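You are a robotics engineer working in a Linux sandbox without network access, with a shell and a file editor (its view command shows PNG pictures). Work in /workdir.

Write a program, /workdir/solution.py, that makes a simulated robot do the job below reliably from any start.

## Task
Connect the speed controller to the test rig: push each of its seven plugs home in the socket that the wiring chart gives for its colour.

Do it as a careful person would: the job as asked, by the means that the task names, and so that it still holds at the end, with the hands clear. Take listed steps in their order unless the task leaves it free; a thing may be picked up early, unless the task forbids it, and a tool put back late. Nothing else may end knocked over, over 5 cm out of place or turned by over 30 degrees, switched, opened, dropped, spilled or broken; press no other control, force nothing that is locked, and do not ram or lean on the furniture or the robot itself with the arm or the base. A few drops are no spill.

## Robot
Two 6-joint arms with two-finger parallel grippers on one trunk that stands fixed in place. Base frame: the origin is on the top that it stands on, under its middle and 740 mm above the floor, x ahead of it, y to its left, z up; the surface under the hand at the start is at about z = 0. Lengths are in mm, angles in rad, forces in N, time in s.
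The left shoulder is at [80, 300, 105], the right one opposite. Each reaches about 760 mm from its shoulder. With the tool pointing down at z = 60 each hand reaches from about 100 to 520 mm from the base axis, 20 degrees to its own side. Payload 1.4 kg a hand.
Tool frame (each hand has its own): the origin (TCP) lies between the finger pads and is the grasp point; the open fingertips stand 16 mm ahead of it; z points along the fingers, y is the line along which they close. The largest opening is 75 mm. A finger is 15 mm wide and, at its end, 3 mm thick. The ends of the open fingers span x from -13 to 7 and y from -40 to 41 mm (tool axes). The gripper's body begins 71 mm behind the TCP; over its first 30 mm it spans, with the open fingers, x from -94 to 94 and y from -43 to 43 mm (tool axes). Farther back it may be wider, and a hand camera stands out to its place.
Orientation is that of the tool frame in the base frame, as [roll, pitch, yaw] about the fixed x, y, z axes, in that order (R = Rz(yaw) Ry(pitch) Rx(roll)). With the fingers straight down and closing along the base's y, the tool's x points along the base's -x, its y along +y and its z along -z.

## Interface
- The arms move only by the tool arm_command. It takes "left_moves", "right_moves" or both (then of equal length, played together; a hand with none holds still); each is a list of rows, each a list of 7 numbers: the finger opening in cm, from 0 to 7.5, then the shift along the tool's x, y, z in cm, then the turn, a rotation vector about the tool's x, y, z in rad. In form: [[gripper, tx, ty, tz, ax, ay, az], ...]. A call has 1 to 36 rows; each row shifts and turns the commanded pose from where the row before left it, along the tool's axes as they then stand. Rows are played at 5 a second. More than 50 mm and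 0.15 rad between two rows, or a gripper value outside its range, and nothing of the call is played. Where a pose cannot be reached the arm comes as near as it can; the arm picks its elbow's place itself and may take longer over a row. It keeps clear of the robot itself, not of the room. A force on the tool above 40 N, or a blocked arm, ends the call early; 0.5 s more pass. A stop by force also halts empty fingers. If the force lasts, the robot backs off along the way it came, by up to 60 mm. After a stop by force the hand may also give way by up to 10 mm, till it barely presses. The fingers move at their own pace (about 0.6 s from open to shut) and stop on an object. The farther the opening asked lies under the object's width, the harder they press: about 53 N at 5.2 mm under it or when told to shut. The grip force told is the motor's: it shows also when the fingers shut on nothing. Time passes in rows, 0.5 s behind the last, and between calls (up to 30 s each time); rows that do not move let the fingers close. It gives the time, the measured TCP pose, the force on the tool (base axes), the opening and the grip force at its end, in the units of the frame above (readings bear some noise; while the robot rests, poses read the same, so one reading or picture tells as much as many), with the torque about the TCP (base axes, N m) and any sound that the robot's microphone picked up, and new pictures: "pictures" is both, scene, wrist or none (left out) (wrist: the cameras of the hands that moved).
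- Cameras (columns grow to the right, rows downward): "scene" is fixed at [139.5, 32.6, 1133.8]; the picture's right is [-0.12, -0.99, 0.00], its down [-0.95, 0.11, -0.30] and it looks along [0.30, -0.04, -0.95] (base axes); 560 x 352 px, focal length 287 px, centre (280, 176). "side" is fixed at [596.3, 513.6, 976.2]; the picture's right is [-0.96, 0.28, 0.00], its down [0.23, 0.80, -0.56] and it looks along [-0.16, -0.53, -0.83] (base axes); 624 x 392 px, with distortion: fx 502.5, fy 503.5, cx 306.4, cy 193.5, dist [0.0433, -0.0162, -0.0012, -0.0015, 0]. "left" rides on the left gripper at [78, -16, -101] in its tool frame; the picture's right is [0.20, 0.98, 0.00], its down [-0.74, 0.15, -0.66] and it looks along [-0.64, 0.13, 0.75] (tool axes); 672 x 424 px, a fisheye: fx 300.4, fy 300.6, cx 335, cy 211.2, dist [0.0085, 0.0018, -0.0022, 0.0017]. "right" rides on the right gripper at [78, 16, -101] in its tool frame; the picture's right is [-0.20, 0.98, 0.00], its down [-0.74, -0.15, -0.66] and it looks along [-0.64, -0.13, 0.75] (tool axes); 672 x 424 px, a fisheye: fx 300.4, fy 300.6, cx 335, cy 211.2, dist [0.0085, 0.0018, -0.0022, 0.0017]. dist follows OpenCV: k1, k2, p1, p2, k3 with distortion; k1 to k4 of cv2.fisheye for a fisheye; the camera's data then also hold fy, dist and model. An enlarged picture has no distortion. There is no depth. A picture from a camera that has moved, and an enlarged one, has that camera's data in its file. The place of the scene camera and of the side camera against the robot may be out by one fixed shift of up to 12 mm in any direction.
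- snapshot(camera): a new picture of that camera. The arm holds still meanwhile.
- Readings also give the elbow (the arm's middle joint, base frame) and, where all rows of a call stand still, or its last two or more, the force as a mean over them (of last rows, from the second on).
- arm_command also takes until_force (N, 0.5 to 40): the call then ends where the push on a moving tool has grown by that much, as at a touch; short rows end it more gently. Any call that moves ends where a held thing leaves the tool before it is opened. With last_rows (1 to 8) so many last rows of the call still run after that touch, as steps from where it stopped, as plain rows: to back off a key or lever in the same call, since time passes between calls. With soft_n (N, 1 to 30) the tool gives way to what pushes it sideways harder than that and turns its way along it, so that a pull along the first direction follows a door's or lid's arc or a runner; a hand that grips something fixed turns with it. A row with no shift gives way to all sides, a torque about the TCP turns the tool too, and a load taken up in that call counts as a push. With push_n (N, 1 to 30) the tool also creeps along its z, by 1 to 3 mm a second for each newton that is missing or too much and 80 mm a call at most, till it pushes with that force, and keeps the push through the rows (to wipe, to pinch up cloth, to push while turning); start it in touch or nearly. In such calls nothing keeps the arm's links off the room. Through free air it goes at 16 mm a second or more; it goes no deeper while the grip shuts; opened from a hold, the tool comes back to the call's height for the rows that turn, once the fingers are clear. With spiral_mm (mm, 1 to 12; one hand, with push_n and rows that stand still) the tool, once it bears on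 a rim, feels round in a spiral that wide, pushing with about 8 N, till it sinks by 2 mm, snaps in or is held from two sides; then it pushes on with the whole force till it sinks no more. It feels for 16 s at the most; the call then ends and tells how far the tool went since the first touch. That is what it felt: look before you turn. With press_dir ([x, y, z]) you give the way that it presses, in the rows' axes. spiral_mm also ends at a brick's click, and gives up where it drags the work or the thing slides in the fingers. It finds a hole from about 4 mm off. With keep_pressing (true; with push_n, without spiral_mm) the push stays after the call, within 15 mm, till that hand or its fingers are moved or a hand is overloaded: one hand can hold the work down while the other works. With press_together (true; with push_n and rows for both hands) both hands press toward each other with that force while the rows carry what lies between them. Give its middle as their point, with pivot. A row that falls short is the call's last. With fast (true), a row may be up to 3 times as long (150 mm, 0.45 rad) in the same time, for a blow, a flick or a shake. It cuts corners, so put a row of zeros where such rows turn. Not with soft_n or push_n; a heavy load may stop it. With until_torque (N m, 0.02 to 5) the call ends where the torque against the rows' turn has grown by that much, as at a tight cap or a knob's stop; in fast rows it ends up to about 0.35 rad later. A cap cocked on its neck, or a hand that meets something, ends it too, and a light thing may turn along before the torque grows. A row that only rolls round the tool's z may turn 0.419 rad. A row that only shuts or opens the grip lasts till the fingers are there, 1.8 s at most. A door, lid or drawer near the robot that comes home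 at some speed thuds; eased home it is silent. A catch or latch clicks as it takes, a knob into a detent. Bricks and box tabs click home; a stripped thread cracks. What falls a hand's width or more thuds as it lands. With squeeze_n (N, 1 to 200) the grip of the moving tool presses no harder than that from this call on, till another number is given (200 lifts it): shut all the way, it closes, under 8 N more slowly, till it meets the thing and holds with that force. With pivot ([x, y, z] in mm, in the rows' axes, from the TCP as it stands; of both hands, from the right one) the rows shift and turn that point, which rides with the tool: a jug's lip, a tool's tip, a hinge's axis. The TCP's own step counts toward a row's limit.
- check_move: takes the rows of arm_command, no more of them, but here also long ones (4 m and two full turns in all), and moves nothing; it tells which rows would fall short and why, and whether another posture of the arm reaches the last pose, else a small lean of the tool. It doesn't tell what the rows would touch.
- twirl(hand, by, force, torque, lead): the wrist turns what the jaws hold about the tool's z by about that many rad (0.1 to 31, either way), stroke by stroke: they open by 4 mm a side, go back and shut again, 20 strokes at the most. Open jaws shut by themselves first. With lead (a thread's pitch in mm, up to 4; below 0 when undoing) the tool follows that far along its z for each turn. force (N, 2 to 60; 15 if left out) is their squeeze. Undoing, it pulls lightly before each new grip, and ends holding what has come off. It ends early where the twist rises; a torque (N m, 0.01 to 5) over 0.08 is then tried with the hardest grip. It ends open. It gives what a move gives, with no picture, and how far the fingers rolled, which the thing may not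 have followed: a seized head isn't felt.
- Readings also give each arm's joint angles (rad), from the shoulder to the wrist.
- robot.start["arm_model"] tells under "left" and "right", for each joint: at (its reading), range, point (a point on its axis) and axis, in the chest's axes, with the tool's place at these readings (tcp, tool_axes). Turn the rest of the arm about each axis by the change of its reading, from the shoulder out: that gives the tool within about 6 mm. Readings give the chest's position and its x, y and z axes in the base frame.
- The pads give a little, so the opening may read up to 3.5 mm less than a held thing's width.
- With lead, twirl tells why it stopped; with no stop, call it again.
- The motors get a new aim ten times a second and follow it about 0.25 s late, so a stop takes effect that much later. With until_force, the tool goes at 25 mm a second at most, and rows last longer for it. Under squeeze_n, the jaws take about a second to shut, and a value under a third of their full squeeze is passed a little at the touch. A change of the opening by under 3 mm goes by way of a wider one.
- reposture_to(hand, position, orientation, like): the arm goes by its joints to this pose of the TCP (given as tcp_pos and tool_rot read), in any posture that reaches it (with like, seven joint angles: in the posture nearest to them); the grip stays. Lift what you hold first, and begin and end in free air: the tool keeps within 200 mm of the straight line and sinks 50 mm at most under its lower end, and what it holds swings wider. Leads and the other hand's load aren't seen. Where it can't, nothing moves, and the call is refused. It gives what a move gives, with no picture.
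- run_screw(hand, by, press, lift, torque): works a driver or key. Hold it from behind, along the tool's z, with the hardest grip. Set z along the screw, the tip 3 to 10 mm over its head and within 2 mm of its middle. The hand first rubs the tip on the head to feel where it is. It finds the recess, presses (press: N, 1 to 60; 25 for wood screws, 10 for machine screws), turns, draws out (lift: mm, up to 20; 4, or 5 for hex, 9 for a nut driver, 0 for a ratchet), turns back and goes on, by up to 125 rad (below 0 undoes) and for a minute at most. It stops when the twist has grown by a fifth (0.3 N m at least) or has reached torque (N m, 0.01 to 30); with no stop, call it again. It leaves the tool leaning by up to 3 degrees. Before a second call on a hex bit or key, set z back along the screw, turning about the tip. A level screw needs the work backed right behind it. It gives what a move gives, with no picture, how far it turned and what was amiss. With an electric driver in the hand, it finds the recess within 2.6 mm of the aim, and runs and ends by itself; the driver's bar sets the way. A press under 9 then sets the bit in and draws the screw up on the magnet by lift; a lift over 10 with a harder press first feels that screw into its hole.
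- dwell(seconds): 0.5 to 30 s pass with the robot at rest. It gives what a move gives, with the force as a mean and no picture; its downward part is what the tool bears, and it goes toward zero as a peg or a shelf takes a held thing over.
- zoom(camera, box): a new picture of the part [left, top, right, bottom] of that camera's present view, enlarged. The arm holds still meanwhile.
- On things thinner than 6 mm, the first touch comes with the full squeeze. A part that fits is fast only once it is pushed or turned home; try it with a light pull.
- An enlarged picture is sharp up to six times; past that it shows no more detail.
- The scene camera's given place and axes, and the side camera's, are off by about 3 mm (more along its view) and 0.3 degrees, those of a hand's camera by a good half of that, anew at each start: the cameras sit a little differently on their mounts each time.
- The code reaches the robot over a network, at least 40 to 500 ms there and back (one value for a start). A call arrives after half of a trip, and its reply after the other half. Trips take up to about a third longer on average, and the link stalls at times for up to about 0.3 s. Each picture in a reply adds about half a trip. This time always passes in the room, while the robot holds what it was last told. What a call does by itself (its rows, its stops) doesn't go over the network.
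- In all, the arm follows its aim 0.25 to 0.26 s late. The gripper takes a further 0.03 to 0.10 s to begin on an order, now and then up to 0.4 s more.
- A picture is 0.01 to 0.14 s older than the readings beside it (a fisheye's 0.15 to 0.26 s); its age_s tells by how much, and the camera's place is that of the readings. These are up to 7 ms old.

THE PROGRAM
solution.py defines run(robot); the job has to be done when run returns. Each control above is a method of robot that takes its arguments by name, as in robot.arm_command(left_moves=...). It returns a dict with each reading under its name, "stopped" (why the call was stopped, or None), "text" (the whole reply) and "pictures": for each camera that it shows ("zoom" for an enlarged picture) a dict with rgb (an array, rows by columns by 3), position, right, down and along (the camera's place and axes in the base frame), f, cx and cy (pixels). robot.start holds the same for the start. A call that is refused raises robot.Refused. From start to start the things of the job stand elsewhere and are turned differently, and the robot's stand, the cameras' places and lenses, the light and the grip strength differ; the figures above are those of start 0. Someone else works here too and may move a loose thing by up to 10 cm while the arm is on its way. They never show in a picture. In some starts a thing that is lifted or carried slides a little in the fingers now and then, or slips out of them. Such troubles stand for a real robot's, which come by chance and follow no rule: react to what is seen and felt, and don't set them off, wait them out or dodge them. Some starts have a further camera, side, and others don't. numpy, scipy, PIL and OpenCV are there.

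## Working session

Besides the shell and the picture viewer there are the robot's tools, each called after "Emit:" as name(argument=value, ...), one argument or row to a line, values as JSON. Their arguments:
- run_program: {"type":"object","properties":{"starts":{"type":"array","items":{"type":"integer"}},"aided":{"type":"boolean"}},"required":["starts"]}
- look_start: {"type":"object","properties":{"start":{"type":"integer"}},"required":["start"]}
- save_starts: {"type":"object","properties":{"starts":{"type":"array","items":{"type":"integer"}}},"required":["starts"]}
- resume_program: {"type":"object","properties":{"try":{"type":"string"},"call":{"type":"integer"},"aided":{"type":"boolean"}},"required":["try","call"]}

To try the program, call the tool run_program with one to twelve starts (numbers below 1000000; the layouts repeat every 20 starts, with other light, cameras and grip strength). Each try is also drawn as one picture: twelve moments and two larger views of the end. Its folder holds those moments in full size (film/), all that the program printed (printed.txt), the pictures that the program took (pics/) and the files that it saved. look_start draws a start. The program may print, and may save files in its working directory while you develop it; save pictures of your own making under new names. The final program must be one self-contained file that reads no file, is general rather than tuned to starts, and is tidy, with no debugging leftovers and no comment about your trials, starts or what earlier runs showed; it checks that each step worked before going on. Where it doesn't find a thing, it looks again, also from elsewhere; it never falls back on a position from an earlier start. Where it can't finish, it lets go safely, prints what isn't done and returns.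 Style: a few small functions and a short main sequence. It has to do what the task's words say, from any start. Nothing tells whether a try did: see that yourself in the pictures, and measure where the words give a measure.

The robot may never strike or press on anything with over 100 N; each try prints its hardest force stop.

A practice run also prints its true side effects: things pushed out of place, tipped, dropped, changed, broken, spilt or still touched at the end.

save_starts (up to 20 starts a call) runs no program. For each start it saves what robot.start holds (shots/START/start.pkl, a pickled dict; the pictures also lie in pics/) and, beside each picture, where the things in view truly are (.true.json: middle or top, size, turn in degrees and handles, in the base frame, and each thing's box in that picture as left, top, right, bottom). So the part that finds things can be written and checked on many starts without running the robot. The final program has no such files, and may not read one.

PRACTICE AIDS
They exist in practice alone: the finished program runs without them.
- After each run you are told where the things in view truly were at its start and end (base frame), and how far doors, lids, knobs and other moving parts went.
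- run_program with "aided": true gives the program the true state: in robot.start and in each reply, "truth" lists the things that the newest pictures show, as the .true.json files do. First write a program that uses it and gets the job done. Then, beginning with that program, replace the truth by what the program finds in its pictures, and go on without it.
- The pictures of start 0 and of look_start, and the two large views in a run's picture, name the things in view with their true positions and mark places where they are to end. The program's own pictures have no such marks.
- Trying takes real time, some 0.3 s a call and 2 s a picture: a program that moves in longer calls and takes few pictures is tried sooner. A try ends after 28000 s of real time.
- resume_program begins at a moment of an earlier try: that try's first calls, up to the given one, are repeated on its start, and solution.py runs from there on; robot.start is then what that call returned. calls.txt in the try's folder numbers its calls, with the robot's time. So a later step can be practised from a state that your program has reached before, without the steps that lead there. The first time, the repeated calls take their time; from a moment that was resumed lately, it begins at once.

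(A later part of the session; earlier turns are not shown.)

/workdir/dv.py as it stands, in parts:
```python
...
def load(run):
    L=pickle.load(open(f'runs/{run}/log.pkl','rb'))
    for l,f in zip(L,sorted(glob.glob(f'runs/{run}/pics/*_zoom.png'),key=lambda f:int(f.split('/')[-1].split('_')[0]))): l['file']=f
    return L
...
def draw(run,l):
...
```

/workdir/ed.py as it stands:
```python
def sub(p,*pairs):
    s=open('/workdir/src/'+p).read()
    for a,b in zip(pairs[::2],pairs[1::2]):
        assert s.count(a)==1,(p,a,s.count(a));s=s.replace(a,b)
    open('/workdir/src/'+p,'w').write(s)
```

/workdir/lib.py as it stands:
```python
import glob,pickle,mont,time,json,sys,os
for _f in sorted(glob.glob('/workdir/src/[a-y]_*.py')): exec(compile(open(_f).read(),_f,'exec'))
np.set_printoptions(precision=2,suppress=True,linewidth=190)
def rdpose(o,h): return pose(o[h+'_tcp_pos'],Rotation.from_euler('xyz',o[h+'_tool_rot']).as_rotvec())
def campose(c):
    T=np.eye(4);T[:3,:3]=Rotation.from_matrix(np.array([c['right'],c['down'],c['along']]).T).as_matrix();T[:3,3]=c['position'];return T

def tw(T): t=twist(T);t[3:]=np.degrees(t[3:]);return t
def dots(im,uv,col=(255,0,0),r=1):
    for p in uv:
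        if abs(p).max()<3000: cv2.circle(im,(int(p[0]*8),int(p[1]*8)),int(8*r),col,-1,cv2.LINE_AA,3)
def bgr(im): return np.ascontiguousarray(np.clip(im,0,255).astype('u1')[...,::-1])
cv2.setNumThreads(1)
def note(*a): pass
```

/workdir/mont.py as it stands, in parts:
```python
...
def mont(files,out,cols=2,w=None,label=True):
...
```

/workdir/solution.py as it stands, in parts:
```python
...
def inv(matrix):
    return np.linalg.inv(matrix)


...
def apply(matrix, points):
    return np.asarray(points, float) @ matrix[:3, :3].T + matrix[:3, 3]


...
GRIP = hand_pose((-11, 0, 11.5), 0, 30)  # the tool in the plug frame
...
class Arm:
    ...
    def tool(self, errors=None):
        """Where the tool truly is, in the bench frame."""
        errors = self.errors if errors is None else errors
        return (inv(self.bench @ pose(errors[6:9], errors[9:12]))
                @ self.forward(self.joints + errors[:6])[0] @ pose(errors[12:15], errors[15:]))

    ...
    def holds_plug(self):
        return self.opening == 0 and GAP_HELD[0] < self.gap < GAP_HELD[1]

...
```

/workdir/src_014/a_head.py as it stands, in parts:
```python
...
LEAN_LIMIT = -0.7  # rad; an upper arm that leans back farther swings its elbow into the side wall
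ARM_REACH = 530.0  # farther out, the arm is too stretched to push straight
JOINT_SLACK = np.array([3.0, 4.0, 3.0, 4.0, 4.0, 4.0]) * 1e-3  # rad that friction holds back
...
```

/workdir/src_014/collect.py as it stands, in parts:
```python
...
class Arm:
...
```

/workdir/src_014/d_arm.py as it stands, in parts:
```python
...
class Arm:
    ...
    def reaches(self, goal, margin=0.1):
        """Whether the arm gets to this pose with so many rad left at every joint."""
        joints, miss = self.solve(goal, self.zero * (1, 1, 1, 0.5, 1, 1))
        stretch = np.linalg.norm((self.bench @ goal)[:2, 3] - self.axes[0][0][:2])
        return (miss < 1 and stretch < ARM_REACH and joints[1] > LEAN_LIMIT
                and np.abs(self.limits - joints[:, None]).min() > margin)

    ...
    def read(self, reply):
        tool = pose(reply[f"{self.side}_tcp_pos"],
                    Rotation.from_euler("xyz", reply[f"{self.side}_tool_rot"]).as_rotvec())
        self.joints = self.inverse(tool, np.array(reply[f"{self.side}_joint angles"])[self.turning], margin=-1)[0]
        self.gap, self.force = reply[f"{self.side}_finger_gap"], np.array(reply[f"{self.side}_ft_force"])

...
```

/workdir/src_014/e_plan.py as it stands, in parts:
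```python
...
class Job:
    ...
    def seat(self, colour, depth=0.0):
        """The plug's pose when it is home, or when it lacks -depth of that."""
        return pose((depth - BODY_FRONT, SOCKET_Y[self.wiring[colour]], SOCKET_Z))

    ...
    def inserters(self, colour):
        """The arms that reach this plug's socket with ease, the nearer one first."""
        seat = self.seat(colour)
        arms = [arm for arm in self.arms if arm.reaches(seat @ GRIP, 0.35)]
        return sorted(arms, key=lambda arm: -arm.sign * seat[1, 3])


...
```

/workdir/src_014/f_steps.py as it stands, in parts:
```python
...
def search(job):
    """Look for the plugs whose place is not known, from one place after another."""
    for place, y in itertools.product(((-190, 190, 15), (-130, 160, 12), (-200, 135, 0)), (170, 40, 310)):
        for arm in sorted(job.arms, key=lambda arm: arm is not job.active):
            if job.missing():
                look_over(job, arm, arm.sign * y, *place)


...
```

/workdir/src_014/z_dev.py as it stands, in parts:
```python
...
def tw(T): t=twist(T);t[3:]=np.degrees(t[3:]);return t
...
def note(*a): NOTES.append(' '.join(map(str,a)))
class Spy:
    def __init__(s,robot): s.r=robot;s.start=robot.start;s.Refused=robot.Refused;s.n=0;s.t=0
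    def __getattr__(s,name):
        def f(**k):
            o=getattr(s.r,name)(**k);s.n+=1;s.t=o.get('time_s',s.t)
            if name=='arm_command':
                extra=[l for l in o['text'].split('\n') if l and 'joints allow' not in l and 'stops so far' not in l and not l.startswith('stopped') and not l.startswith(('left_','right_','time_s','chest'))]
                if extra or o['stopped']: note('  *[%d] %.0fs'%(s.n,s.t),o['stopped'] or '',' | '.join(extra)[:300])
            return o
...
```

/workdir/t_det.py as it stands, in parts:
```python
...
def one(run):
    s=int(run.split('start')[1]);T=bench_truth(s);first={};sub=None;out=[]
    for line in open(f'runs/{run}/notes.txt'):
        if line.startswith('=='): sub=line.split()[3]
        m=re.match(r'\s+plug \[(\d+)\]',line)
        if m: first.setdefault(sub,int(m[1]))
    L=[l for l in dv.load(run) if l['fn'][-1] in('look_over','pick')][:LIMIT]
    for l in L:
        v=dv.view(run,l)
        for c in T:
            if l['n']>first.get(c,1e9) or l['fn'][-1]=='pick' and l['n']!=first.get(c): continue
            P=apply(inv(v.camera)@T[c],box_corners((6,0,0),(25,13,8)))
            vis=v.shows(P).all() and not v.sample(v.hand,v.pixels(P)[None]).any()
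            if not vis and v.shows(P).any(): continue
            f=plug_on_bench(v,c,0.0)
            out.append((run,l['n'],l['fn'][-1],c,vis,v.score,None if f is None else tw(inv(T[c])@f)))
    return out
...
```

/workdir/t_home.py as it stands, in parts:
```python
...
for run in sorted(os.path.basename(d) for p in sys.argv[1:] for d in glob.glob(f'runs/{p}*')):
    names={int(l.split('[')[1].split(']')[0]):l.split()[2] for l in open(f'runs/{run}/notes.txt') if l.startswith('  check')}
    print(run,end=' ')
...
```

View /workdir/runs/014_start49/film.png

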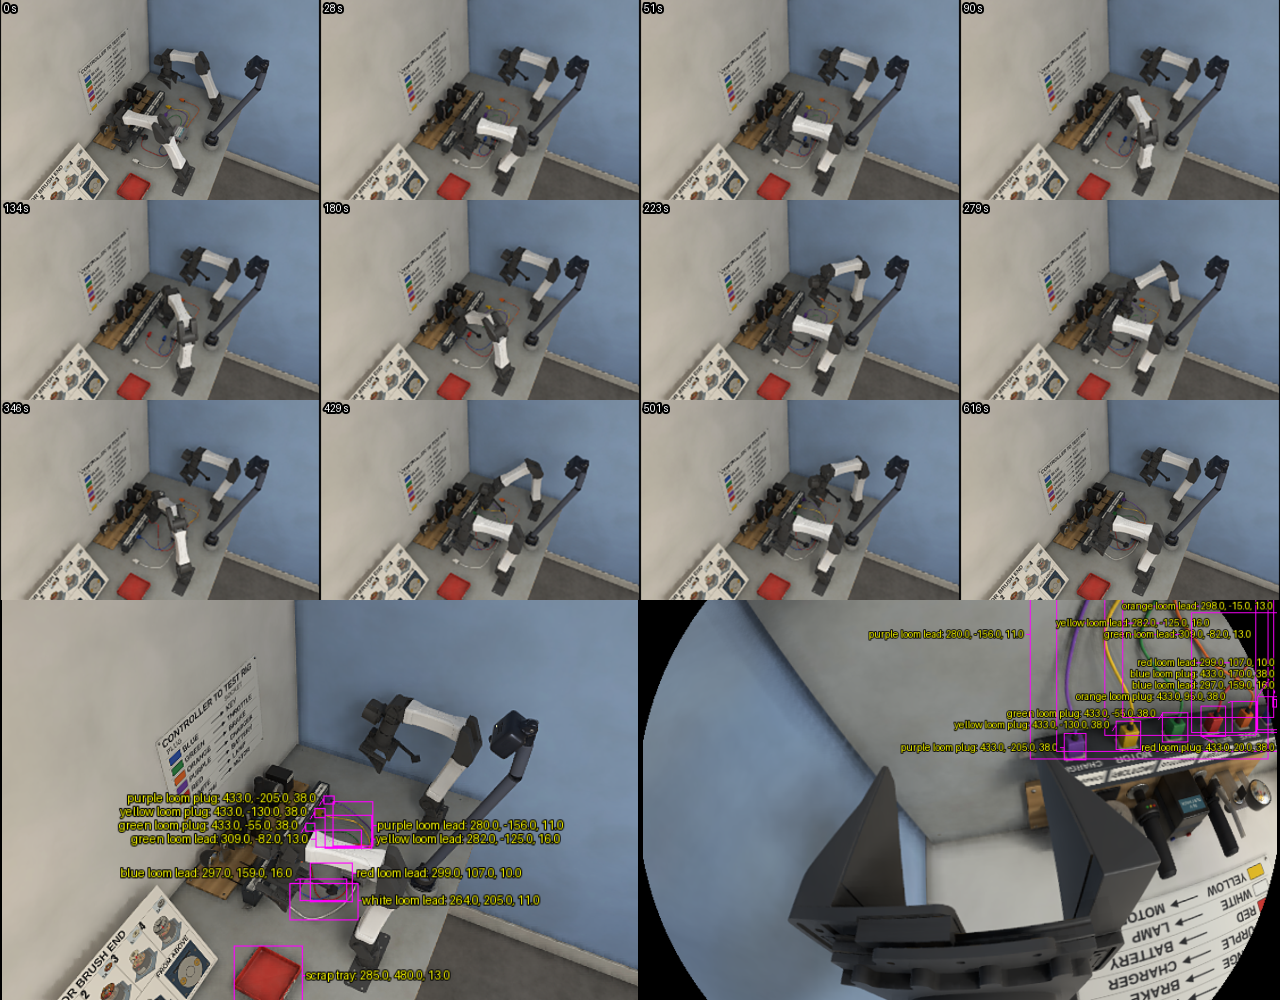

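```bash
cd /workdir && grep -l "meet the robot" runs/014*/notes.txt; grep -B8 -A6 "\*\[129\]" runs/014_start45/notes.txt | cut -c1-150; python -c "
import pickle;s=pickle.load(open('shots/0/start.pkl','rb'));print(s['arm_model']['right']['range'], s['arm_model']['right']['point'])"
cat > src/zz_drop.txt <<'EOF'

# ---- fault injection: open the fingers part way through some carries
DROP=dict(n=0,rng=None,left=3)
_play2=Arm.play
def play2(s,targets,**k):
    if DROP['rng'] is None: DROP['rng']=np.random.default_rng(int(s.robot.start['pictures']['scene']['rgb'].sum())%100000)
    r=DROP['rng']
    if 'until_force' in k and len(targets)>10 and s.holds_plug() and DROP['left'] and r.random()<0.4:
        DROP['left']-=1;cut=int(len(targets)*r.uniform(0.25,0.98))
        _play2(s,targets[:cut],**k);s.opening=26;_play2(s,[s.command]*3);s.opening=0;_play2(s,[s.command]*3)
        note('!! DROP at',tw(s.tool()@inv(GRIP))[[0,1,2,5]]);return 'dropped on purpose'
    return _play2(s,targets,**k)
Arm.play=play2
_note_look=look_over
def look_over(job,arm,*a,**k):
    v=_note_look(job,arm,*a,**k)
    T=[(t['name'].split()[0],np.round(apply(inv(arm.bench),t['centre'])).astype(int).tolist(),t.get('turn')) for t in arm.robot.truth if 'plug' in t['name'] and t['name'].split()[0] not in job.home] if arm.robot.truth else ''
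    if any(job.setbacks.values()): note('    truth [%d]'%v.n,T)
    return v
EOF
python - <<'EOF'
from ed import sub
sub('z_dev.py','s.n=0;s.t=0','s.n=0;s.t=0;s.truth=None',"s.t=o.get('time_s',s.t)","s.t=o.get('time_s',s.t);s.truth=o.get('truth') or s.truth")
EOF
cat > build.sh <<'EOF'
#!/bin/sh
# build.sh dev|drop|final
cd /workdir
case "$1" in
final) cat src/[a-y]_*.py | grep -v '# dev$' > solution.py;;
drop) cat src/[a-y]_*.py src/z_dev.py src/zz_drop.txt > solution.py;;
*) cat src/[a-y]_*.py src/z_dev.py > solution.py;;
esac
python -m pyflakes solution.py 2>/dev/null || python -m py_compile solution.py
EOF
python -c "
import json;d=json.load(open('shots/0/pics/000_scene.true.json'));print([t for t in d['things'] if 'plug' in t['name']][0]);print(d.keys())"; grep -n "truth" src/collect.py exp*.py | head -5
```

```text
runs/014_start45/notes.txt
    rig [123] 0.99 [-0.   0.3 -1.4 -0.2 -0.   0.3]
    see [123] orange 0.77 [ -99.2 -285.3    8.     0.     1.8]
    see [123] yellow 0.65 [ -70.  -247.7    8.     0.1    0.9]
    see [123] purple 0.86 [ -91.3 -148.6    7.8    0.    94.5]
    spot [-175 -260    8] wish [ -70.4 -247.8] room [[26.3 24.7 22.1 21.7]]
    rig [125] 1.00 [ 0.6  0.   0.3 -0.6 -0.5 -0.3]
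    plug [125] 0.65 [-0.1  0.6  0.   0.3  0.5 -1. ] opening 29
    closed 20.1 [ 0.9  0.  -0.2  0.1  0.  -0.3]
  *[129] 284s  right hand out of reach, approached as far as the arm can: row 17 (row 17: the arm would meet the robot's body; short by 7.0 mm and 0.0
    carried [0.4 0.5 0.7] gap 20.0
  *[130] 286s  right hand out of reach, approached as far as the arm can: row 2 (row 2: the arm would meet the robot's body; short by 3.0 mm and 0.0 r
    rig [135] 0.99 [ 0.5  1.1 -1.5 -0.1 -0.1 -0. ]
    see [135] orange 0.83 [ -99.3 -285.3    8.1    0.1    2. ]
    see [135] yellow 0.7 [-167.2 -268.9    8.     0.1   -0.9]
    see [135] purple 0.85 [ -91.2 -148.3    7.8   -0.    94.6]
[[-2.58309, 3.01942], [-1.53589, 2.05949], [0.0, 0.0], [0.03491, 3.05433], [-1.53589, 1.53589], [0.03491, 3.10669], [-2.05949, 2.05949]] [[60.0, -300.0, -40.9], [80.0, -299.9, 0.0], [80.0, -299.9, 0.0], [197.0, -299.2, 236.7], [448.7, -297.7, 253.9], [486.3, -297.5, 178.9], [445.9, -297.6, 144.6]]
{'name': 'green loom plug', 'centre': [338.0, -46.0, 8.0], 'size': [21.0, 16.0, 38.0], 'yaw': 3.0, 'tilt': 90, 'foot_top_z': [0.0, 16.0], 'box': [287, 209, 299, 216]}
dict_keys(['time_s', 'things'])
src/collect.py:37:        o=robot.zoom(camera=h,box=box);o.pop('truth',0);LOG.append((tag,h,o,A[h].q.copy()))
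```

```bash
cd /workdir && python - <<'EOF'
from ed import sub
sub('a_head.py','ARM_REACH = 530.0  # farther out, the arm is too stretched to push straight','ARM_REACH = (168.0, 530.0)  # from the shoulder: clear of its base, and not too stretched to push straight')
sub('d_arm.py','stretch < ARM_REACH and','ARM_REACH[0] < stretch < ARM_REACH[1] and')
sub('e_plan.py','''        arms = [arm for arm in self.arms if arm.reaches(seat @ GRIP, 0.35)]
        return sorted(arms, key=lambda arm: -arm.sign * seat[1, 3])
''','''        near = sorted(self.arms, key=lambda arm: -arm.sign * seat[1, 3])
        return [arm for arm in near if arm.reaches(seat @ GRIP, 0.35)] or near[:1]
''')
s=open('src/zz_drop.txt').read().replace("t.get('turn'))","t.get('yaw'),t.get('tilt'),t.get('foot_top_z'))").replace("for t in arm.robot.truth if","for t in (arm.robot.truth['things'] if isinstance(arm.robot.truth,dict) else arm.robot.truth) if")
s=s.replace("    T=[(t","    try: T=[(t").replace("    if any(job.setbacks","    except Exception as e: T=repr(e)+str(arm.robot.truth)[:300]\n    if any(job.setbacks")
open('src/zz_drop.txt','w').write(s)
EOF
./build.sh drop
```

```text
(no output)
```

Emit:
run_program(
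  starts=[0,2,4,5,6,7],
  aided=true,
)

```text
start 0: the program ran to its end; ended at 1311 s after 613 calls; force stops 2, the hardest at 40 N; side effects: none; picture: runs/015_start0/film.png
truly, at the start (base frame, mm): green loom lead middle [304.0, -110.0, 4.0]; green loom plug middle [338.0, -46.0, 8.0], turned 3.0 degrees; purple loom lead middle [333.0, -127.0, 4.0]; purple loom plug middle [435.0, -69.0, 8.0], turned 1.0 degrees; yellow loom lead middle [260.0, -160.0, 4.0]; yellow loom plug middle [373.0, -212.0, 8.0], turned -86.0 degrees; orange loom lead middle [255.0, -187.0, 4.0]; orange loom plug middle [388.0, -254.0, 8.0], turned -92.0 degrees; blue loom lead middle [311.0, 144.0, 4.0]; blue loom plug middle [342.0, 63.0, 8.0], turned 180.0 degrees; red loom lead middle [298.0, 185.0, 4.0]; red loom plug middle [378.0, 117.0, 8.0], turned -178.0 degrees; white loom lead middle [272.0, 217.0, 4.0]; white loom plug middle [417.0, 267.0, 8.0], turned -87.0 degrees; scrap tray middle [335.0, 480.0, 13.0], turned -93.0 degrees; brass thumb nut middle [285.0, 662.0, 110.0], turned -90.0 degrees
truly, at the end (base frame, mm): green loom lead middle [371.0, -37.0, 37.0]; green loom plug middle [483.0, -55.0, 38.0], turned -91.0 degrees; purple loom lead middle [331.0, -155.0, 10.0]; purple loom plug middle [483.0, -205.0, 38.0], turned -90.0 degrees; yellow loom lead middle [352.0, -76.0, 16.0]; yellow loom plug middle [468.0, -18.0, 12.0], turned -39.0 degrees; orange loom lead middle [293.0, -134.0, 5.0]; orange loom plug middle [413.0, -77.0, 8.0], turned -69.0 degrees; blue loom lead middle [346.0, 159.0, 15.0]; blue loom plug middle [483.0, 170.0, 38.0], turned -90.0 degrees; red loom lead middle [349.0, 108.0, 10.0]; red loom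 plug middle [483.0, 20.0, 38.0], turned -90.0 degrees; white loom lead middle [317.0, 206.0, 11.0]; white loom plug middle [483.0, 245.0, 38.0], turned -90.0 degrees; scrap tray middle [335.0, 480.0, 13.0], turned -93.0 degrees; brass thumb nut middle [285.0, 662.0, 110.0], turned -90.0 degrees
blue plug: the left arm was stopped: dropped on purpose
yellow plug: the right arm was stopped: dropped on purpose
purple plug: the right arm was stopped: dropped on purpose
orange plug: the left arm was stopped: stopped in row 17 (left hand): the force on the tool changed by as much as was asked; the commanded pose now lies on the row's line, as far along as the tool got
orange plug: the left arm was stopped: stopped in row 16 (left hand): the force on the tool changed by as much as was asked; the commanded pose now lies on the row's line, as far along as the tool got
orange plug: the fingers did not close on the plug alone
orange plug: the left arm was stopped: stopped in row 15 (left hand): the force on the tool changed by as much as was asked; the commanded pose now lies on the row's line, as far along as the tool got
orange plug: it is no longer where it was
orange plug: the fingers did not close on the plug alone
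orange plug: the left arm was stopped: stopped in row 14 (left hand): the force on the tool changed by as much as was asked; the commanded pose now lies on the row's line, as far along as the tool got
orange plug: the left arm was stopped: stopped in row 10 (left hand): the force on the tool changed by as much as was asked; the commanded pose now lies on the row's line, as far along as the tool got
orange plug: it slipped on the way
yellow plug: the hand cannot get at it
yellow plug: the hand cannot get at it
yellow plug: the hand cannot get at it
yellow plug: the hand cannot get at it
yellow plug: the hand cannot get at it
yellow plug: the hand cannot get at it
yellow plug: the hand cannot get at it
yellow plug: the hand cannot get at it
yellow plug: the hand cannot get at it
yellow plug: the hand cannot get at it
Not connected: orange, yellow
elbow room 68 b(r)bbp(y)pgp(o)prywoooooooooyyyyyyyyyy cpu 330 s, robot 1311 s, calls 613, pictures 174

start 2: the program ran to its end; ended at 563 s after 327 calls; force stops 0; side effects: none; picture: runs/015_start2/film.png
truly, at the start (base frame, mm): green loom lead middle [326.0, -43.0, 4.0]; green loom plug middle [371.0, 41.0, 8.0], turned -3.0 degrees; purple loom lead middle [337.0, -98.0, 4.0]; purple loom plug middle [441.0, -76.0, 8.0], turned 0.0 degrees; yellow loom lead middle [297.0, -112.0, 4.0]; yellow loom plug middle [429.0, -180.0, 8.0], turned -85.0 degrees; orange loom lead middle [281.0, -142.0, 4.0]; orange loom plug middle [426.0, -225.0, 8.0], turned -85.0 degrees; blue loom lead middle [308.0, 205.0, 4.0]; blue loom plug middle [355.0, 140.0, 8.0], turned -179.0 degrees; red loom lead middle [317.0, 240.0, 4.0]; red loom plug middle [409.0, 184.0, 8.0], turned -180.0 degrees; white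 loom lead middle [276.0, 268.0, 4.0]; white loom plug middle [423.0, 311.0, 8.0], turned -98.0 degrees; scrap tray middle [335.0, 530.0, 13.0], turned -93.0 degrees; brass thumb nut middle [285.0, 712.0, 110.0], turned -90.0 degrees
truly, at the end (base frame, mm): green loom lead middle [358.0, -33.0, 14.0]; green loom plug middle [483.0, -5.0, 38.0], turned -90.0 degrees; purple loom lead middle [331.0, -106.0, 11.0]; purple loom plug middle [483.0, -155.0, 38.0], turned -90.0 degrees; yellow loom lead middle [333.0, -74.0, 14.0]; yellow loom plug middle [483.0, -80.0, 38.0], turned -90.0 degrees; orange loom lead middle [346.0, 35.0, 26.0]; orange loom plug middle [483.0, 145.0, 38.0], turned -90.0 degrees; blue loom lead middle [347.0, 209.0, 15.0]; blue loom plug middle [483.0, 220.0, 38.0], turned -90.0 degrees; red loom lead middle [351.0, 159.0, 10.0]; red loom plug middle [483.0, 70.0, 38.0], turned -90.0 degrees; white loom lead middle [316.0, 255.0, 11.0]; white loom plug middle [483.0, 295.0, 38.0], turned -90.0 degrees; scrap tray middle [335.0, 530.0, 13.0], turned -93.0 degrees; brass thumb nut middle [285.0, 712.0, 110.0], turned -90.0 degrees
red plug: the left arm was stopped: dropped on purpose
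red plug: the left arm was stopped: dropped on purpose
red plug: the left arm was stopped: dropped on purpose
All seven plugs are home.
elbow room 19 gb(r)brrp(y)pwyoor cpu 75 s, robot 563 s, calls 327, pictures 80

start 4: the program ran to its end; ended at 721 s after 428 calls; force stops 0; side effects: none; picture: runs/015_start4/film.png
truly, at the start (base frame, mm): green loom lead middle [329.0, -86.0, 4.0]; green loom plug middle [372.0, 4.0, 8.0], turned -4.0 degrees; purple loom lead middle [314.0, -150.0, 4.0]; purple loom plug middle [399.0, -119.0, 8.0], turned 5.0 degrees; yellow loom lead middle [288.0, -157.0, 4.0]; yellow loom plug middle [420.0, -215.0, 8.0], turned -96.0 degrees; orange loom lead middle [256.0, -189.0, 4.0]; orange loom plug middle [387.0, -257.0, 8.0], turned -88.0 degrees; blue loom lead middle [308.0, 161.0, 4.0]; blue loom plug middle [364.0, 106.0, 8.0], turned -177.0 degrees; red loom lead middle [332.0, 179.0, 4.0]; red loom plug middle [433.0, 114.0, 8.0], turned 176.0 degrees; white loom lead middle [274.0, 221.0, 4.0]; white loom plug middle [419.0, 280.0, 8.0], turned -91.0 degrees; scrap tray middle [335.0, 480.0, 13.0], turned -93.0 degrees; motor leaflet middle [589.0, 700.0, 133.0], turned -90.0 degrees
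truly, at the end (base frame, mm): green loom lead middle [358.0, -82.0, 13.0]; green loom plug middle [483.0, -55.0, 38.0], turned -90.0 degrees; purple loom lead middle [330.0, -156.0, 11.0]; purple loom plug middle [483.0, -205.0, 38.0], turned -90.0 degrees; yellow loom lead middle [333.0, -125.0, 15.0]; yellow loom plug middle [483.0, -130.0, 38.0], turned -90.0 degrees; orange loom lead middle [351.0, -15.0, 12.0]; orange loom plug middle [483.0, 95.0, 38.0], turned -89.0 degrees; blue loom lead middle [335.0, 126.0, 5.0]; blue loom plug middle [440.0, 55.0, 9.0], turned -129.0 degrees; red loom lead middle [353.0, 108.0, 9.0]; red loom plug middle [483.0, 20.0, 38.0], turned -90.0 degrees; white loom lead middle [315.0, 205.0, 11.0]; white loom plug middle [483.0, 245.0, 38.0], turned -90.0 degrees; scrap tray middle [335.0, 480.0, 13.0], turned -93.0 degrees
green plug: the right arm was stopped: dropped on purpose
blue plug: the left arm was stopped: dropped on purpose
blue plug: the left arm was stopped: dropped on purpose
blue plug: it does not sit well in the fingers
blue plug: it is no longer where it was
Not connected: blue
elbow room 69 gbbbp(y)pygwroob cpu 125 s, robot 721 s, calls 428, pictures 124

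start 5: the program ran to its end; ended at 583 s after 330 calls; force stops 0; side effects: none; picture: runs/015_start5/film.png
truly, at the start (base frame, mm): green loom lead middle [225.0, -83.0, 4.0]; green loom plug middle [257.0, 11.0, 8.0], turned -4.0 degrees; purple loom lead middle [212.0, -151.0, 4.0]; purple loom plug middle [297.0, -123.0, 8.0], turned 4.0 degrees; yellow loom lead middle [192.0, -160.0, 4.0]; yellow loom plug middle [325.0, -227.0, 8.0], turned -91.0 degrees; orange loom lead middle [161.0, -190.0, 4.0]; orange loom plug middle [296.0, -265.0, 8.0], turned -89.0 degrees; blue loom lead middle [209.0, 153.0, 4.0]; blue loom plug middle [247.0, 85.0, 8.0], turned 175.0 degrees; red loom lead middle [210.0, 197.0, 4.0]; red loom plug middle [293.0, 151.0, 8.0], turned 174.0 degrees; white loom lead middle [186.0, 231.0, 4.0]; white loom plug middle [332.0, 326.0, 8.0], turned -91.0 degrees; scrap tray middle [235.0, 480.0, 13.0], turned -93.0 degrees; motor leaflet middle [489.0, 700.0, 133.0], turned -90.0 degrees
truly, at the end (base frame, mm): green loom lead middle [257.0, -82.0, 14.0]; green loom plug middle [383.0, -55.0, 38.0], turned -90.0 degrees; purple loom lead middle [230.0, -156.0, 11.0]; purple loom plug middle [383.0, -205.0, 38.0], turned -90.0 degrees; yellow loom lead middle [231.0, -124.0, 15.0]; yellow loom plug middle [383.0, -130.0, 38.0], turned -90.0 degrees; orange loom lead middle [247.0, -14.0, 12.0]; orange loom plug middle [383.0, 95.0, 38.0], turned -90.0 degrees; blue loom lead middle [247.0, 159.0, 15.0]; blue loom plug middle [383.0, 170.0, 38.0], turned -90.0 degrees; red loom lead middle [249.0, 109.0, 10.0]; red loom plug middle [383.0, 20.0, 38.0], turned -90.0 degrees; white loom lead middle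 [214.0, 204.0, 11.0]; white loom plug middle [383.0, 245.0, 38.0], turned -90.0 degrees; scrap tray middle [235.0, 480.0, 13.0], turned -93.0 degrees; brass thumb nut middle [185.0, 662.0, 110.0], turned -90.0 degrees
red plug: the left arm was stopped: dropped on purpose
blue plug: the left arm was stopped: dropped on purpose
blue plug: the left arm was stopped: dropped on purpose
blue plug: it does not sit well in the fingers
All seven plugs are home.
elbow room 34 gb(r)bbbp(y)pywrob cpu 94 s, robot 583 s, calls 330, pictures 86

start 6: the program ran to its end; ended at 657 s after 320 calls; force stops 0; side effects: none; picture: runs/015_start6/film.png
truly, at the start (base frame, mm): green loom lead middle [319.0, -137.0, 4.0]; green loom plug middle [346.0, -47.0, 8.0], turned -3.0 degrees; purple loom lead middle [344.0, -174.0, 4.0]; purple loom plug middle [443.0, -112.0, 8.0], turned 3.0 degrees; yellow loom lead middle [282.0, -207.0, 4.0]; yellow loom plug middle [410.0, -261.0, 8.0], turned -94.0 degrees; orange loom lead middle [258.0, -239.0, 4.0]; orange loom plug middle [391.0, -315.0, 8.0], turned -94.0 degrees; blue loom lead middle [312.0, 98.0, 4.0]; blue loom plug middle [351.0, 23.0, 8.0], turned -180.0 degrees; red loom lead middle [336.0, 132.0, 4.0]; red loom plug middle [453.0, 75.0, 8.0], turned -174.0 degrees; white loom lead middle [262.0, 178.0, 4.0]; white loom plug middle [398.0, 263.0, 8.0], turned -85.0 degrees; scrap tray middle [335.0, 430.0, 13.0], turned -93.0 degrees; motor end cover middle [285.0, 650.0, 92.0], turned -90.0 degrees
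truly, at the end (base frame, mm): green loom lead middle [357.0, -133.0, 14.0]; green loom plug middle [483.0, -105.0, 38.0], turned -90.0 degrees; purple loom lead middle [330.0, -206.0, 11.0]; purple loom plug middle [483.0, -255.0, 38.0], turned -90.0 degrees; yellow loom lead middle [331.0, -174.0, 15.0]; yellow loom plug middle [483.0, -180.0, 38.0], turned -90.0 degrees; orange loom lead middle [349.0, -65.0, 12.0]; orange loom plug middle [483.0, 45.0, 38.0], turned -90.0 degrees; blue loom lead middle [347.0, 109.0, 15.0]; blue loom plug middle [483.0, 120.0, 38.0], turned -90.0 degrees; red loom lead middle [350.0, 59.0, 10.0]; red loom plug middle [483.0, -30.0, 38.0], turned -90.0 degrees; white loom lead middle [316.0, 155.0, 11.0]; white loom plug middle [483.0, 195.0, 38.0], turned -89.0 degrees; scrap tray middle [335.0, 430.0, 13.0], turned -93.0 degrees; motor end cover middle [285.0, 650.0, 92.0], turned -90.0 degrees
yellow plug: the right arm was stopped: dropped on purpose
yellow plug: the right arm was stopped: dropped on purpose
yellow plug: the right arm was stopped: dropped on purpose
All seven plugs are home.
elbow room 151 b(r)bp(y)pgryyywooy cpu 96 s, robot 657 s, calls 320, pictures 81

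start 7: the program ran to its end; ended at 603 s after 302 calls; force stops 0; side effects: none; picture: runs/015_start7/film.png
truly, at the start (base frame, mm): green loom lead middle [332.0, -34.0, 4.0]; green loom plug middle [362.0, 58.0, 8.0], turned 8.0 degrees; purple loom lead middle [350.0, -84.0, 4.0]; purple loom plug middle [453.0, -42.0, 8.0], turned 5.0 degrees; yellow loom lead middle [304.0, -104.0, 4.0]; yellow loom plug middle [444.0, -150.0, 8.0], turned -84.0 degrees; orange loom lead middle [246.0, -138.0, 4.0]; orange loom plug middle [369.0, -199.0, 8.0], turned -83.0 degrees; blue loom lead middle [305.0, 196.0, 4.0]; blue loom plug middle [329.0, 119.0, 8.0], turned 175.0 degrees; red loom lead middle [309.0, 240.0, 4.0]; red loom plug middle [391.0, 182.0, 8.0], turned 176.0 degrees; white loom lead middle [278.0, 271.0, 4.0]; white loom plug middle [427.0, 328.0, 8.0], turned -93.0 degrees; scrap tray middle [335.0, 530.0, 13.0], turned -93.0 degrees; brass thumb nut middle [285.0, 712.0, 110.0], turned -90.0 degrees
truly, at the end (base frame, mm): green loom lead middle [358.0, -33.0, 14.0]; green loom plug middle [483.0, -5.0, 38.0], turned -90.0 degrees; purple loom lead middle [331.0, -106.0, 11.0]; purple loom plug middle [483.0, -155.0, 38.0], turned -89.0 degrees; yellow loom lead middle [332.0, -74.0, 15.0]; yellow loom plug middle [483.0, -80.0, 38.0], turned -90.0 degrees; orange loom lead middle [348.0, 36.0, 12.0]; orange loom plug middle [483.0, 145.0, 38.0], turned -90.0 degrees; blue loom lead middle [346.0, 209.0, 15.0]; blue loom plug middle [483.0, 220.0, 38.0], turned -90.0 degrees; red loom lead middle [352.0, 159.0, 11.0]; red loom plug middle [483.0, 70.0, 38.0], turned -90.0 degrees; white loom lead middle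 [315.0, 255.0, 11.0]; white loom plug middle [483.0, 295.0, 38.0], turned -90.0 degrees; scrap tray middle [335.0, 530.0, 13.0], turned -93.0 degrees; brass thumb nut middle [285.0, 712.0, 110.0], turned -90.0 degrees
white plug: the left arm was stopped: dropped on purpose
All seven plugs are home.
elbow room 24 b(r)bp(y)pgrywwoo cpu 73 s, robot 603 s, calls 302, pictures 79
```

```bash
cd /workdir && cat > nt.py <<'EOF'
import sys,re
# nt.py RUN first last : compact notes
run=sys.argv[1];a,b=int(sys.argv[2]),int(sys.argv[3]);n=0;cur=None
for l in open(f'runs/{run}/notes.txt'):
    m=re.search(r'\[(\d+)\]',l)
    if m: n=int(m.group(1))
    if l.startswith('=='): cur=l.split()[3]
    if not a<=n<=b or l.startswith(('    rig','    press','    tip')): continue
    if l.startswith('    see') and cur and cur not in l: continue
    if l.startswith('    truth'):
        m=re.search(r"\('%s'.*?\)"%cur,l)
        if not m: continue
        l='    truth '+m.group(0)
    print(re.sub(' +',' ',l.rstrip())[:120])
EOF
python nt.py 015_start4 60 190 | head -60; python nt.py 015_start4 330 430
```

```text
 see [60] blue 0.87 [-125.7 90.5 8.1 -0.1 -91.6]
 truth ('blue', [-131, 57, 8], 178.0, 90, [0.0, 16.0])
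 plug [62] 0.85 [ 1.4 -0.4 0. -0.4 0.4 -0.1] opening 36
 closed 20.4 [-0.7 -1.2 -1. 0.3 -0. 0. ]
!! DROP at [-52.7 149.4 60.9 -0.2]
!! blue the left arm was stopped: dropped on purpose
 see [71] blue 0.79 [-54.9 149.8 8.1 -0. -31.4]
 truth ('blue', [-61, 117, 15], -124.0, 94, [4.0, 26.0])
== blue subject blue left blockers []
 see [73] blue 0.76 [-54. 148. 8.1 -0. -31.9]
 truth ('blue', [-61, 117, 15], -124.0, 94, [4.0, 26.0])
 plug [75] 0.35 [ 2.7 -1.9 -0. 0. -0. -2. ] opening 36
 closed 20.0 [-0. -0.7 -0.5 0.1 -0. -0.1]
 carried [ 1.2 -0.4 0.2] gap 20.0
 in hand [82] 0.94/0.41 None gap 20.0
!! blue it does not sit well in the fingers
 carried [-0.7 -0.1 0.6] gap 20.0
 see [88] blue 0.69 [-57.7 157.2 8. -0. -23.8]
 truth ('blue', [-62, 127, 14], -113.0, 90, [4.0, 23.0])
== purple subject yellow right blockers ['yellow']
 see [91] yellow 0.59 [ -74.8 -235. 8. -0.1 -10.9]
 truth ('yellow', [-73, -254, 8], -96.0, 90, [0.0, 16.0])
 spot [-60 -90 8] wish [ -75. -234.9] room [[26. 27.5 34.5 38.1]]
 plug [93] 0.81 [-0.1 0.1 0.1 0.4 0.5 6. ] opening 36
 closed 20.0 [-0.1 0. 1.3 0.4 -0.3 0.1]
 carried [ 0.3 0.3 -1.1] gap 20.0
 see [101] yellow 0.8 [-57. -93.9 8. 0.1 15.5]
 truth ('yellow', [-50, -112, 8], -75.0, 90, [0.0, 16.0])
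== purple subject purple right blockers []
 see [103] purple 0.88 [ -90.1 -144.6 8. 0.1 95.4]
 truth ('purple', [-90, -157, 8], 5.0, 90, [0.0, 16.0])
 plug [105] 0.72 [ 0.9 1. -0.1 0.5 0.5 -0.8] opening 36
 closed 20.0 [ 0.5 0. 0.5 0.2 -0.3 -0.1]
 carried [ 0.3 -0.4 -0.6] gap 20.0
 in hand [109] 0.72/0.85 [-0. -0.1 1.2 1.3] gap 20.0
 in hand [113] 0.72/0.85 [-0.4 -0.1 1.3 1.4] gap 20.0
 *[121] 245s heard: snap
== yellow subject yellow right blockers []
 see [129] yellow 0.8 [-56.7 -94.4 8.1 0. 17.7]
 truth ('yellow', [-49, -113, 8], -72.0, 90, [0.0, 16.0])
 plug [131] 0.8 [-0.2 0.1 0.1 0.2 0.4 0.1] opening 36
 closed 19.7 [ 0.5 0.1 -0.6 -0.2 -0. -0. ]
 carried [ 0. -0.2 -1.1] gap 20.2
 in hand [135] 1.02/0.76 [ 0.9 -0. 0.3 0.8] gap 20.2
 in hand [139] 1.02/0.84 [0.4 0.1 0.5 0.7] gap 20.2
 *[145] 281s heard: snap
== green subject green right blockers []
 see [153] green 0.81 [-98.7 -35.8 7.8 -0.1 73.8]
 truth ('green', [-93, -48, 8], -17.0, 90, [0.0, 16.0])
 plug [155] 0.66 [ 1.3 0.9 -0.1 0.2 0.3 -0.4] opening 36
 closed 20.1 [-0.5 -0.7 0.2 0. -0. -0.1]
 carried [0.6 0. 0.5] gap 20.1
 in hand [161] 0.72/0.89 [-0.2 -0.3 0.6 0.8] gap 20.1
 in hand [165] 0.74/0.74 [-1.1 -0.1 1. 0.9] gap 20.1
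 *[175] 327s heard: snap
== white subject white left blockers []
 see [184] white 1.06 [-76.2 260. 8.1 0. -0.9]
 truth ('white', [-75, 233, 8], -91.0, 90, [0.0, 16.0])
 plug [186] 0.95 [ 1.5 0.7 -0.5 -0.4 0. 0.1] opening 36
 closed 20.1 [-1.4 -0.7 -0.3 0. -0.3 -0.1]
 truth ('blue', [-53, 8, 9], -129.0, 86, [-1.0, 18.0])
 truth ('blue', [-53, 8, 9], -129.0, 86, [-1.0, 18.0])
 truth ('blue', [-43, 15, 9], -129.0, 86, [-1.0, 18.0])
 truth ('blue', [-43, 15, 9], -129.0, 86, [-1.0, 18.0])
 truth ('blue', [-53, 8, 9], -129.0, 86, [-1.0, 18.0])
 truth ('blue', [-53, 8, 9], -129.0, 86, [-1.0, 18.0])
 truth ('blue', [-43, 15, 9], -129.0, 86, [-1.0, 18.0])
 truth ('blue', [-43, 15, 9], -129.0, 86, [-1.0, 18.0])
 truth ('blue', [-53, 8, 9], -129.0, 86, [-1.0, 18.0])
 truth ('blue', [-53, 8, 9], -129.0, 86, [-1.0, 18.0])
 truth ('blue', [-43, 15, 9], -129.0, 86, [-1.0, 18.0])
 truth ('blue', [-43, 15, 9], -129.0, 86, [-1.0, 18.0])
 truth ('blue', [-53, 8, 9], -129.0, 86, [-1.0, 18.0])
 truth ('blue', [-53, 8, 9], -129.0, 86, [-1.0, 18.0])
 truth ('blue', [-43, 15, 9], -129.0, 86, [-1.0, 18.0])
 check [368] purple 0.69/1.00 [-0.4 0. 0. ]
 check [370] yellow 1.00/1.00 [-0.2 0.2 0. ]
 check [372] green 0.63/1.00 [-0.4 0.1 0. ]
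 check [375] red 0.85/0.96 [-0.8 0.3 0. ]
 check [377] orange 0.98/1.00 [-0.1 -0. 0. ]
 check [379] blue 0.14/0.15 None
 check [381] blue 0.18/0.12 None
 check [383] white 1.01/1.00 [-0.2 0.1 -0. ]
 truth ('blue', [-53, 8, 9], -129.0, 86, [-1.0, 18.0])
 truth ('blue', [-43, 15, 9], -129.0, 86, [-1.0, 18.0])
 truth ('blue', [-43, 15, 9], -129.0, 86, [-1.0, 18.0])
 truth ('blue', [-53, 8, 9], -129.0, 86, [-1.0, 18.0])
 truth ('blue', [-53, 8, 9], -129.0, 86, [-1.0, 18.0])
 truth ('blue', [-43, 15, 9], -129.0, 86, [-1.0, 18.0])
 truth ('blue', [-43, 15, 9], -129.0, 86, [-1.0, 18.0])
 truth ('blue', [-53, 8, 9], -129.0, 86, [-1.0, 18.0])
 truth ('blue', [-53, 8, 9], -129.0, 86, [-1.0, 18.0])
 truth ('blue', [-43, 15, 9], -129.0, 86, [-1.0, 18.0])
 truth ('blue', [-43, 15, 9], -129.0, 86, [-1.0, 18.0])
 truth ('blue', [-53, 8, 9], -129.0, 86, [-1.0, 18.0])
 truth ('blue', [-53, 8, 9], -129.0, 86, [-1.0, 18.0])
 truth ('blue', [-43, 15, 9], -129.0, 86, [-1.0, 18.0])
 truth ('blue', [-43, 15, 9], -129.0, 86, [-1.0, 18.0])
 truth ('blue', [-53, 8, 9], -129.0, 86, [-1.0, 18.0])
 truth ('blue', [-53, 8, 9], -129.0, 86, [-1.0, 18.0])
 truth ('blue', [-43, 15, 9], -129.0, 86, [-1.0, 18.0])
```

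```bash
cd /workdir && python nt.py 015_start0 95 400 | grep -v "in hand\|carried\|closed\| plug \[" | head -90
```

```text
 see [100] yellow 0.5 [-123.3 -233.3 8. 0. 3.9]
 truth ('yellow', [-122, -253, 8], -85.0, 90, [0.0, 16.0])
== purple subject purple right blockers []
 see [102] purple 0.85 [-53.9 -95.1 7.9 0.1 92.2]
 truth ('purple', [-54, -109, 8], 1.0, 90, [0.0, 16.0])
!! DROP at [ -53.6 -224.5 45.5 0.3]
!! purple the right arm was stopped: dropped on purpose
 see [114] purple 0.8 [ -69.6 -236.3 7.9 0. 35. ]
 truth ('purple', [-69, -252, 8], -59.0, 87, [-1.0, 17.0])
== green subject green right blockers []
 see [116] green 0.84 [-150.2 -72.6 7.9 0. 94.4]
 truth ('green', [-151, -84, 8], 3.0, 90, [0.0, 16.0])
 *[139] 283s heard: snap
== purple subject orange right blockers ['orange']
 see [147] orange 0.55 [-106.2 -274.5 8. 0.1 1. ]
 truth ('orange', [-106, -293, 8], -92.0, 90, [0.0, 16.0])
 spot [-120 -190 8] wish [-106. -276.1] room [[30.9 29. 27.9 28.3]]
 see [160] orange 0.57 [-116. -194.4 8. 0.1 14. ]
 truth ('orange', [-114, -211, 9], -79.0, 85, [-1.0, 18.0])
== purple subject purple right blockers []
 see [162] purple 0.79 [ -68.5 -239.3 8. 0. 28.1]
 truth ('purple', [-68, -257, 8], -62.0, 90, [0.0, 16.0])
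 *[179] 364s heard: snap
== red subject red left blockers []
 see [188] red 0.85 [-74.2 75.7 8. -0. -86.7]
 truth ('red', [-78, 37, 8], -177.0, 90, [0.0, 16.0])
 *[207] 413s heard: snap
== yellow subject yellow right blockers []
 see [216] yellow 0.49 [-122.6 -233.2 8. 0. 4.5]
 truth ('yellow', [-121, -253, 8], -86.0, 90, [0.0, 16.0])
 *[234] 462s heard: snap
== white subject white left blockers []
 see [243] white 1.09 [-78.5 247.4 7.9 -0. 1.8]
 truth ('white', [-86, 215, 8], -87.0, 90, [0.0, 16.0])
 *[263] 505s heard: snap
== orange subject orange left blockers []
 see [271] orange 0.48 [ -81.5 -165.7 8.1 -0.1 22.9]
 truth ('orange', [-67, -194, 9], -78.0, 80, [-2.0, 20.0])
 *[277] 537s stopped in row 17 (left hand): the force on the tool changed by as much as was asked; the commanded pose no
!! orange the left arm was stopped: stopped in row 17 (left hand): the force on the tool changed by as much as was asked
 see [284] orange 0.88 [-110. -158.4 8.1 -0. 30.9]
 truth ('orange', [-95, -188, 9], -64.0, 84, [-1.0, 19.0])
== orange subject orange left blockers []
 see [286] orange 0.88 [-109.8 -158.6 8.1 -0.1 31. ]
 truth ('orange', [-95, -188, 9], -64.0, 84, [-1.0, 19.0])
 *[291] 574s stopped in row 16 (left hand): the force on the tool changed by as much as was asked; the commanded pose no
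!! orange the left arm was stopped: stopped in row 16 (left hand): the force on the tool changed by as much as was asked
 see [298] orange 0.63 [-100.8 -148.9 8. -0. 33.4]
 truth ('orange', [-87, -178, 9], -62.0, 83, [-1.0, 19.0])
== orange subject orange left blockers []
 see [300] orange 0.63 [-100.8 -149. 8. -0. 33.1]
 truth ('orange', [-87, -178, 9], -62.0, 83, [-1.0, 19.0])
!! orange the fingers did not close on the plug alone
 see [310] orange 0.6 [-100.8 -146.5 8.1 -0.1 33.9]
 truth ('orange', [-87, -176, 9], -59.0, 85, [-1.0, 18.0])
== orange subject orange left blockers []
 see [312] orange 0.59 [-100.7 -147. 8. -0. 34.8]
 truth ('orange', [-87, -176, 9], -59.0, 85, [-1.0, 18.0])
 *[317] 635s stopped in row 15 (left hand): the force on the tool changed by as much as was asked; the commanded pose no
!! orange the left arm was stopped: stopped in row 15 (left hand): the force on the tool changed by as much as was asked
 *[320] 644s stopped in row 1 (left hand): the force on the tool passed its limit at 40 N (the readings are from after t
 see [324] orange 0.51 [ -95.4 -137.8 8. -0. 45.2]
 truth ('orange', [-84, -164, 9], -56.0, 80, [-2.0, 20.0])
== orange subject orange left blockers []
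 see [326] orange 0.55 [ -95.3 -137.8 8. -0. 45.1]
 truth ('orange', [-84, -164, 9], -56.0, 80, [-2.0, 20.0])
!! orange it is no longer where it was
 see [332] orange 0.53 [ -95.5 -137.6 8. -0. 44.9]
 truth ('orange', [-84, -164, 9], -56.0, 81, [-2.0, 20.0])
== orange subject orange left blockers []
 see [334] orange 0.51 [ -95.5 -137.5 8. -0.1 44.8]
 truth ('orange', [-84, -164, 9], -56.0, 81, [-2.0, 20.0])
!! orange the fingers did not close on the plug alone
 truth ('orange', [-81, -167, 9], -62.0, 81, [-2.0, 20.0])
 truth ('orange', [-81, -167, 9], -62.0, 81, [-2.0, 20.0])
 truth ('orange', [-90, -155, 9], -62.0, 81, [-2.0, 20.0])
 truth ('orange', [-90, -155, 9], -62.0, 81, [-2.0, 20.0])
 truth ('orange', [-81, -167, 9], -62.0, 81, [-2.0, 20.0])
 truth ('orange', [-81, -167, 9], -62.0, 81, [-2.0, 20.0])
 truth ('orange', [-90, -155, 9], -62.0, 81, [-2.0, 20.0])
 truth ('orange', [-90, -155, 9], -62.0, 81, [-2.0, 20.0])
 truth ('orange', [-81, -167, 9], -62.0, 81, [-2.0, 20.0])
 truth ('orange', [-81, -167, 9], -62.0, 81, [-2.0, 20.0])
 truth ('orange', [-90, -155, 9], -62.0, 81, [-2.0, 20.0])
 truth ('orange', [-90, -155, 9], -62.0, 81, [-2.0, 20.0])
 truth ('orange', [-81, -167, 9], -62.0, 81, [-2.0, 20.0])
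 truth ('orange', [-81, -167, 9], -62.0, 81, [-2.0, 20.0])
 truth ('orange', [-90, -155, 9], -62.0, 81, [-2.0, 20.0])
 truth ('orange', [-90, -155, 9], -62.0, 81, [-2.0, 20.0])
 see [383] orange 0.48 [ -93.8 -139.8 8. -0.1 38. ]
```

```bash
cd /workdir && python - <<'EOF'
from dv import *
ims=[]
for run,ns in (('015_start4',(71,75,82,88)),('015_start0',(147,160,216,271))):
    L=load(run)
    for n in ns: ims.append(draw(run,[l for l in L if l['n']==n][0]))
L=load('015_start4')
ims+= [draw('015_start4',l) for l in L if l['fn'][-1]=='pick'][-4:-2]+[draw('015_start4',l) for l in L if l['fn'][-1]=='pick'][-1:]+[draw('015_start4',l) for l in L if l['n']>383][:1]
ims=[cv2.resize(i,(320,int(320*i.shape[0]/i.shape[1])),interpolation=cv2.INTER_AREA)[:300] for i in ims]
mont.mont(ims,'v/a.png',4)
EOF
```

```text
Traceback (most recent call last):
  File "<stdin>", line 1, in <module>
  File "/workdir/dv.py", line 1, in <module>
    from lib import *
  File "/workdir/lib.py", line 2, in <module>
    for _f in sorted(glob.glob('/workdir/src/[a-y]_*.py')): exec(compile(open(_f).read(),_f,'exec'))
                                                            ~~~~^^^^^^^^^^^^^^^^^^^^^^^^^^^^^^^^^^^^
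  File "/workdir/src/a_head.py", line 14, in <module>
    from scipy.spatial.transform import Rotation
  File "scipy/spatial/_ckdtree.pyx", line 11, in init scipy.spatial._ckdtree
  File "/workdir/nt.py", line 3, in <module>
    run=sys.argv[1];a,b=int(sys.argv[2]),int(sys.argv[3]);n=0;cur=None
        ~~~~~~~~^^^
IndexError: list index out of range
```

```bash
cd /workdir && mv nt.py t_notes.py && rm -f __pycache__/nt.* && cat > t_pics.py <<'EOF'
from dv import *
# t_pics.py RUN:n,n,n RUN:n ...
ims=[]
for a in sys.argv[1:]:
    run,ns=a.split(':');L=load(run)
    for n in ns.split(','): ims.append(draw(run,min(L,key=lambda l:abs(l['n']-int(n)))))
ims=[cv2.resize(i,(320,int(320*i.shape[0]/i.shape[1])),interpolation=cv2.INTER_AREA)[:320] for i in ims]
mont.mont(ims,'v/a.png',4)
EOF
python t_notes.py 015_start4 205 330 | grep -v truth | tail -22; python t_pics.py 015_start4:71,75,82,88 015_start0:147,160,216,271
```

```text
 in hand [238] 0.92/0.70 [-0.3 0.4 0.6 1.6] gap 19.8
 in hand [242] 0.94/0.76 [-0.4 0.4 0.5 1.9] gap 19.8
 *[251] 428s heard: snap
== orange subject orange right blockers []
 see [260] orange 0.86 [-108.2 -277.4 8.1 -0. 2.1]
 spot [-125 25 8] wish [-120. -15.] room [[25.6 38.2 36.8 27.5]]
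 plug [262] 0.73 [ 1. -0.3 -0.1 0.3 0.6 0.6] opening 36
 closed 20.0 [-0.6 -0.6 1.2 0.4 -0.2 0.1]
 carried [-0.3 -0.3 0.6] gap 20.1
 see [272] orange 0.83 [-123.2 22.7 8. 0.1 46.2]
== orange subject orange left blockers []
 see [275] orange 0.82 [-123.4 23. 8. 0. 45.9]
 plug [277] 0.62 [ 1.7 1.8 -0.1 -0.1 -0.1 0.1] opening 36
 closed 20.1 [-0.1 1.1 -1.3 0.2 -0.1 0.3]
 carried [ 0.3 -0.7 -0.2] gap 20.1
 in hand [281] 1.08/0.93 [0.1 0.5 0.1 1.6] gap 20.1
 in hand [285] 1.09/0.74 [-0.2 0.5 0.1 1.7] gap 20.1
 in hand [297] 1.05/0.89 [ 0.2 0.5 -0.1 2. ] gap 20.1
 in hand [301] 1.08/0.76 [-0. 0.4 0. 1.7] gap 20.1
 *[307] 528s heard: snap
== blue subject blue left blockers []
!! blue it is no longer where it was
```

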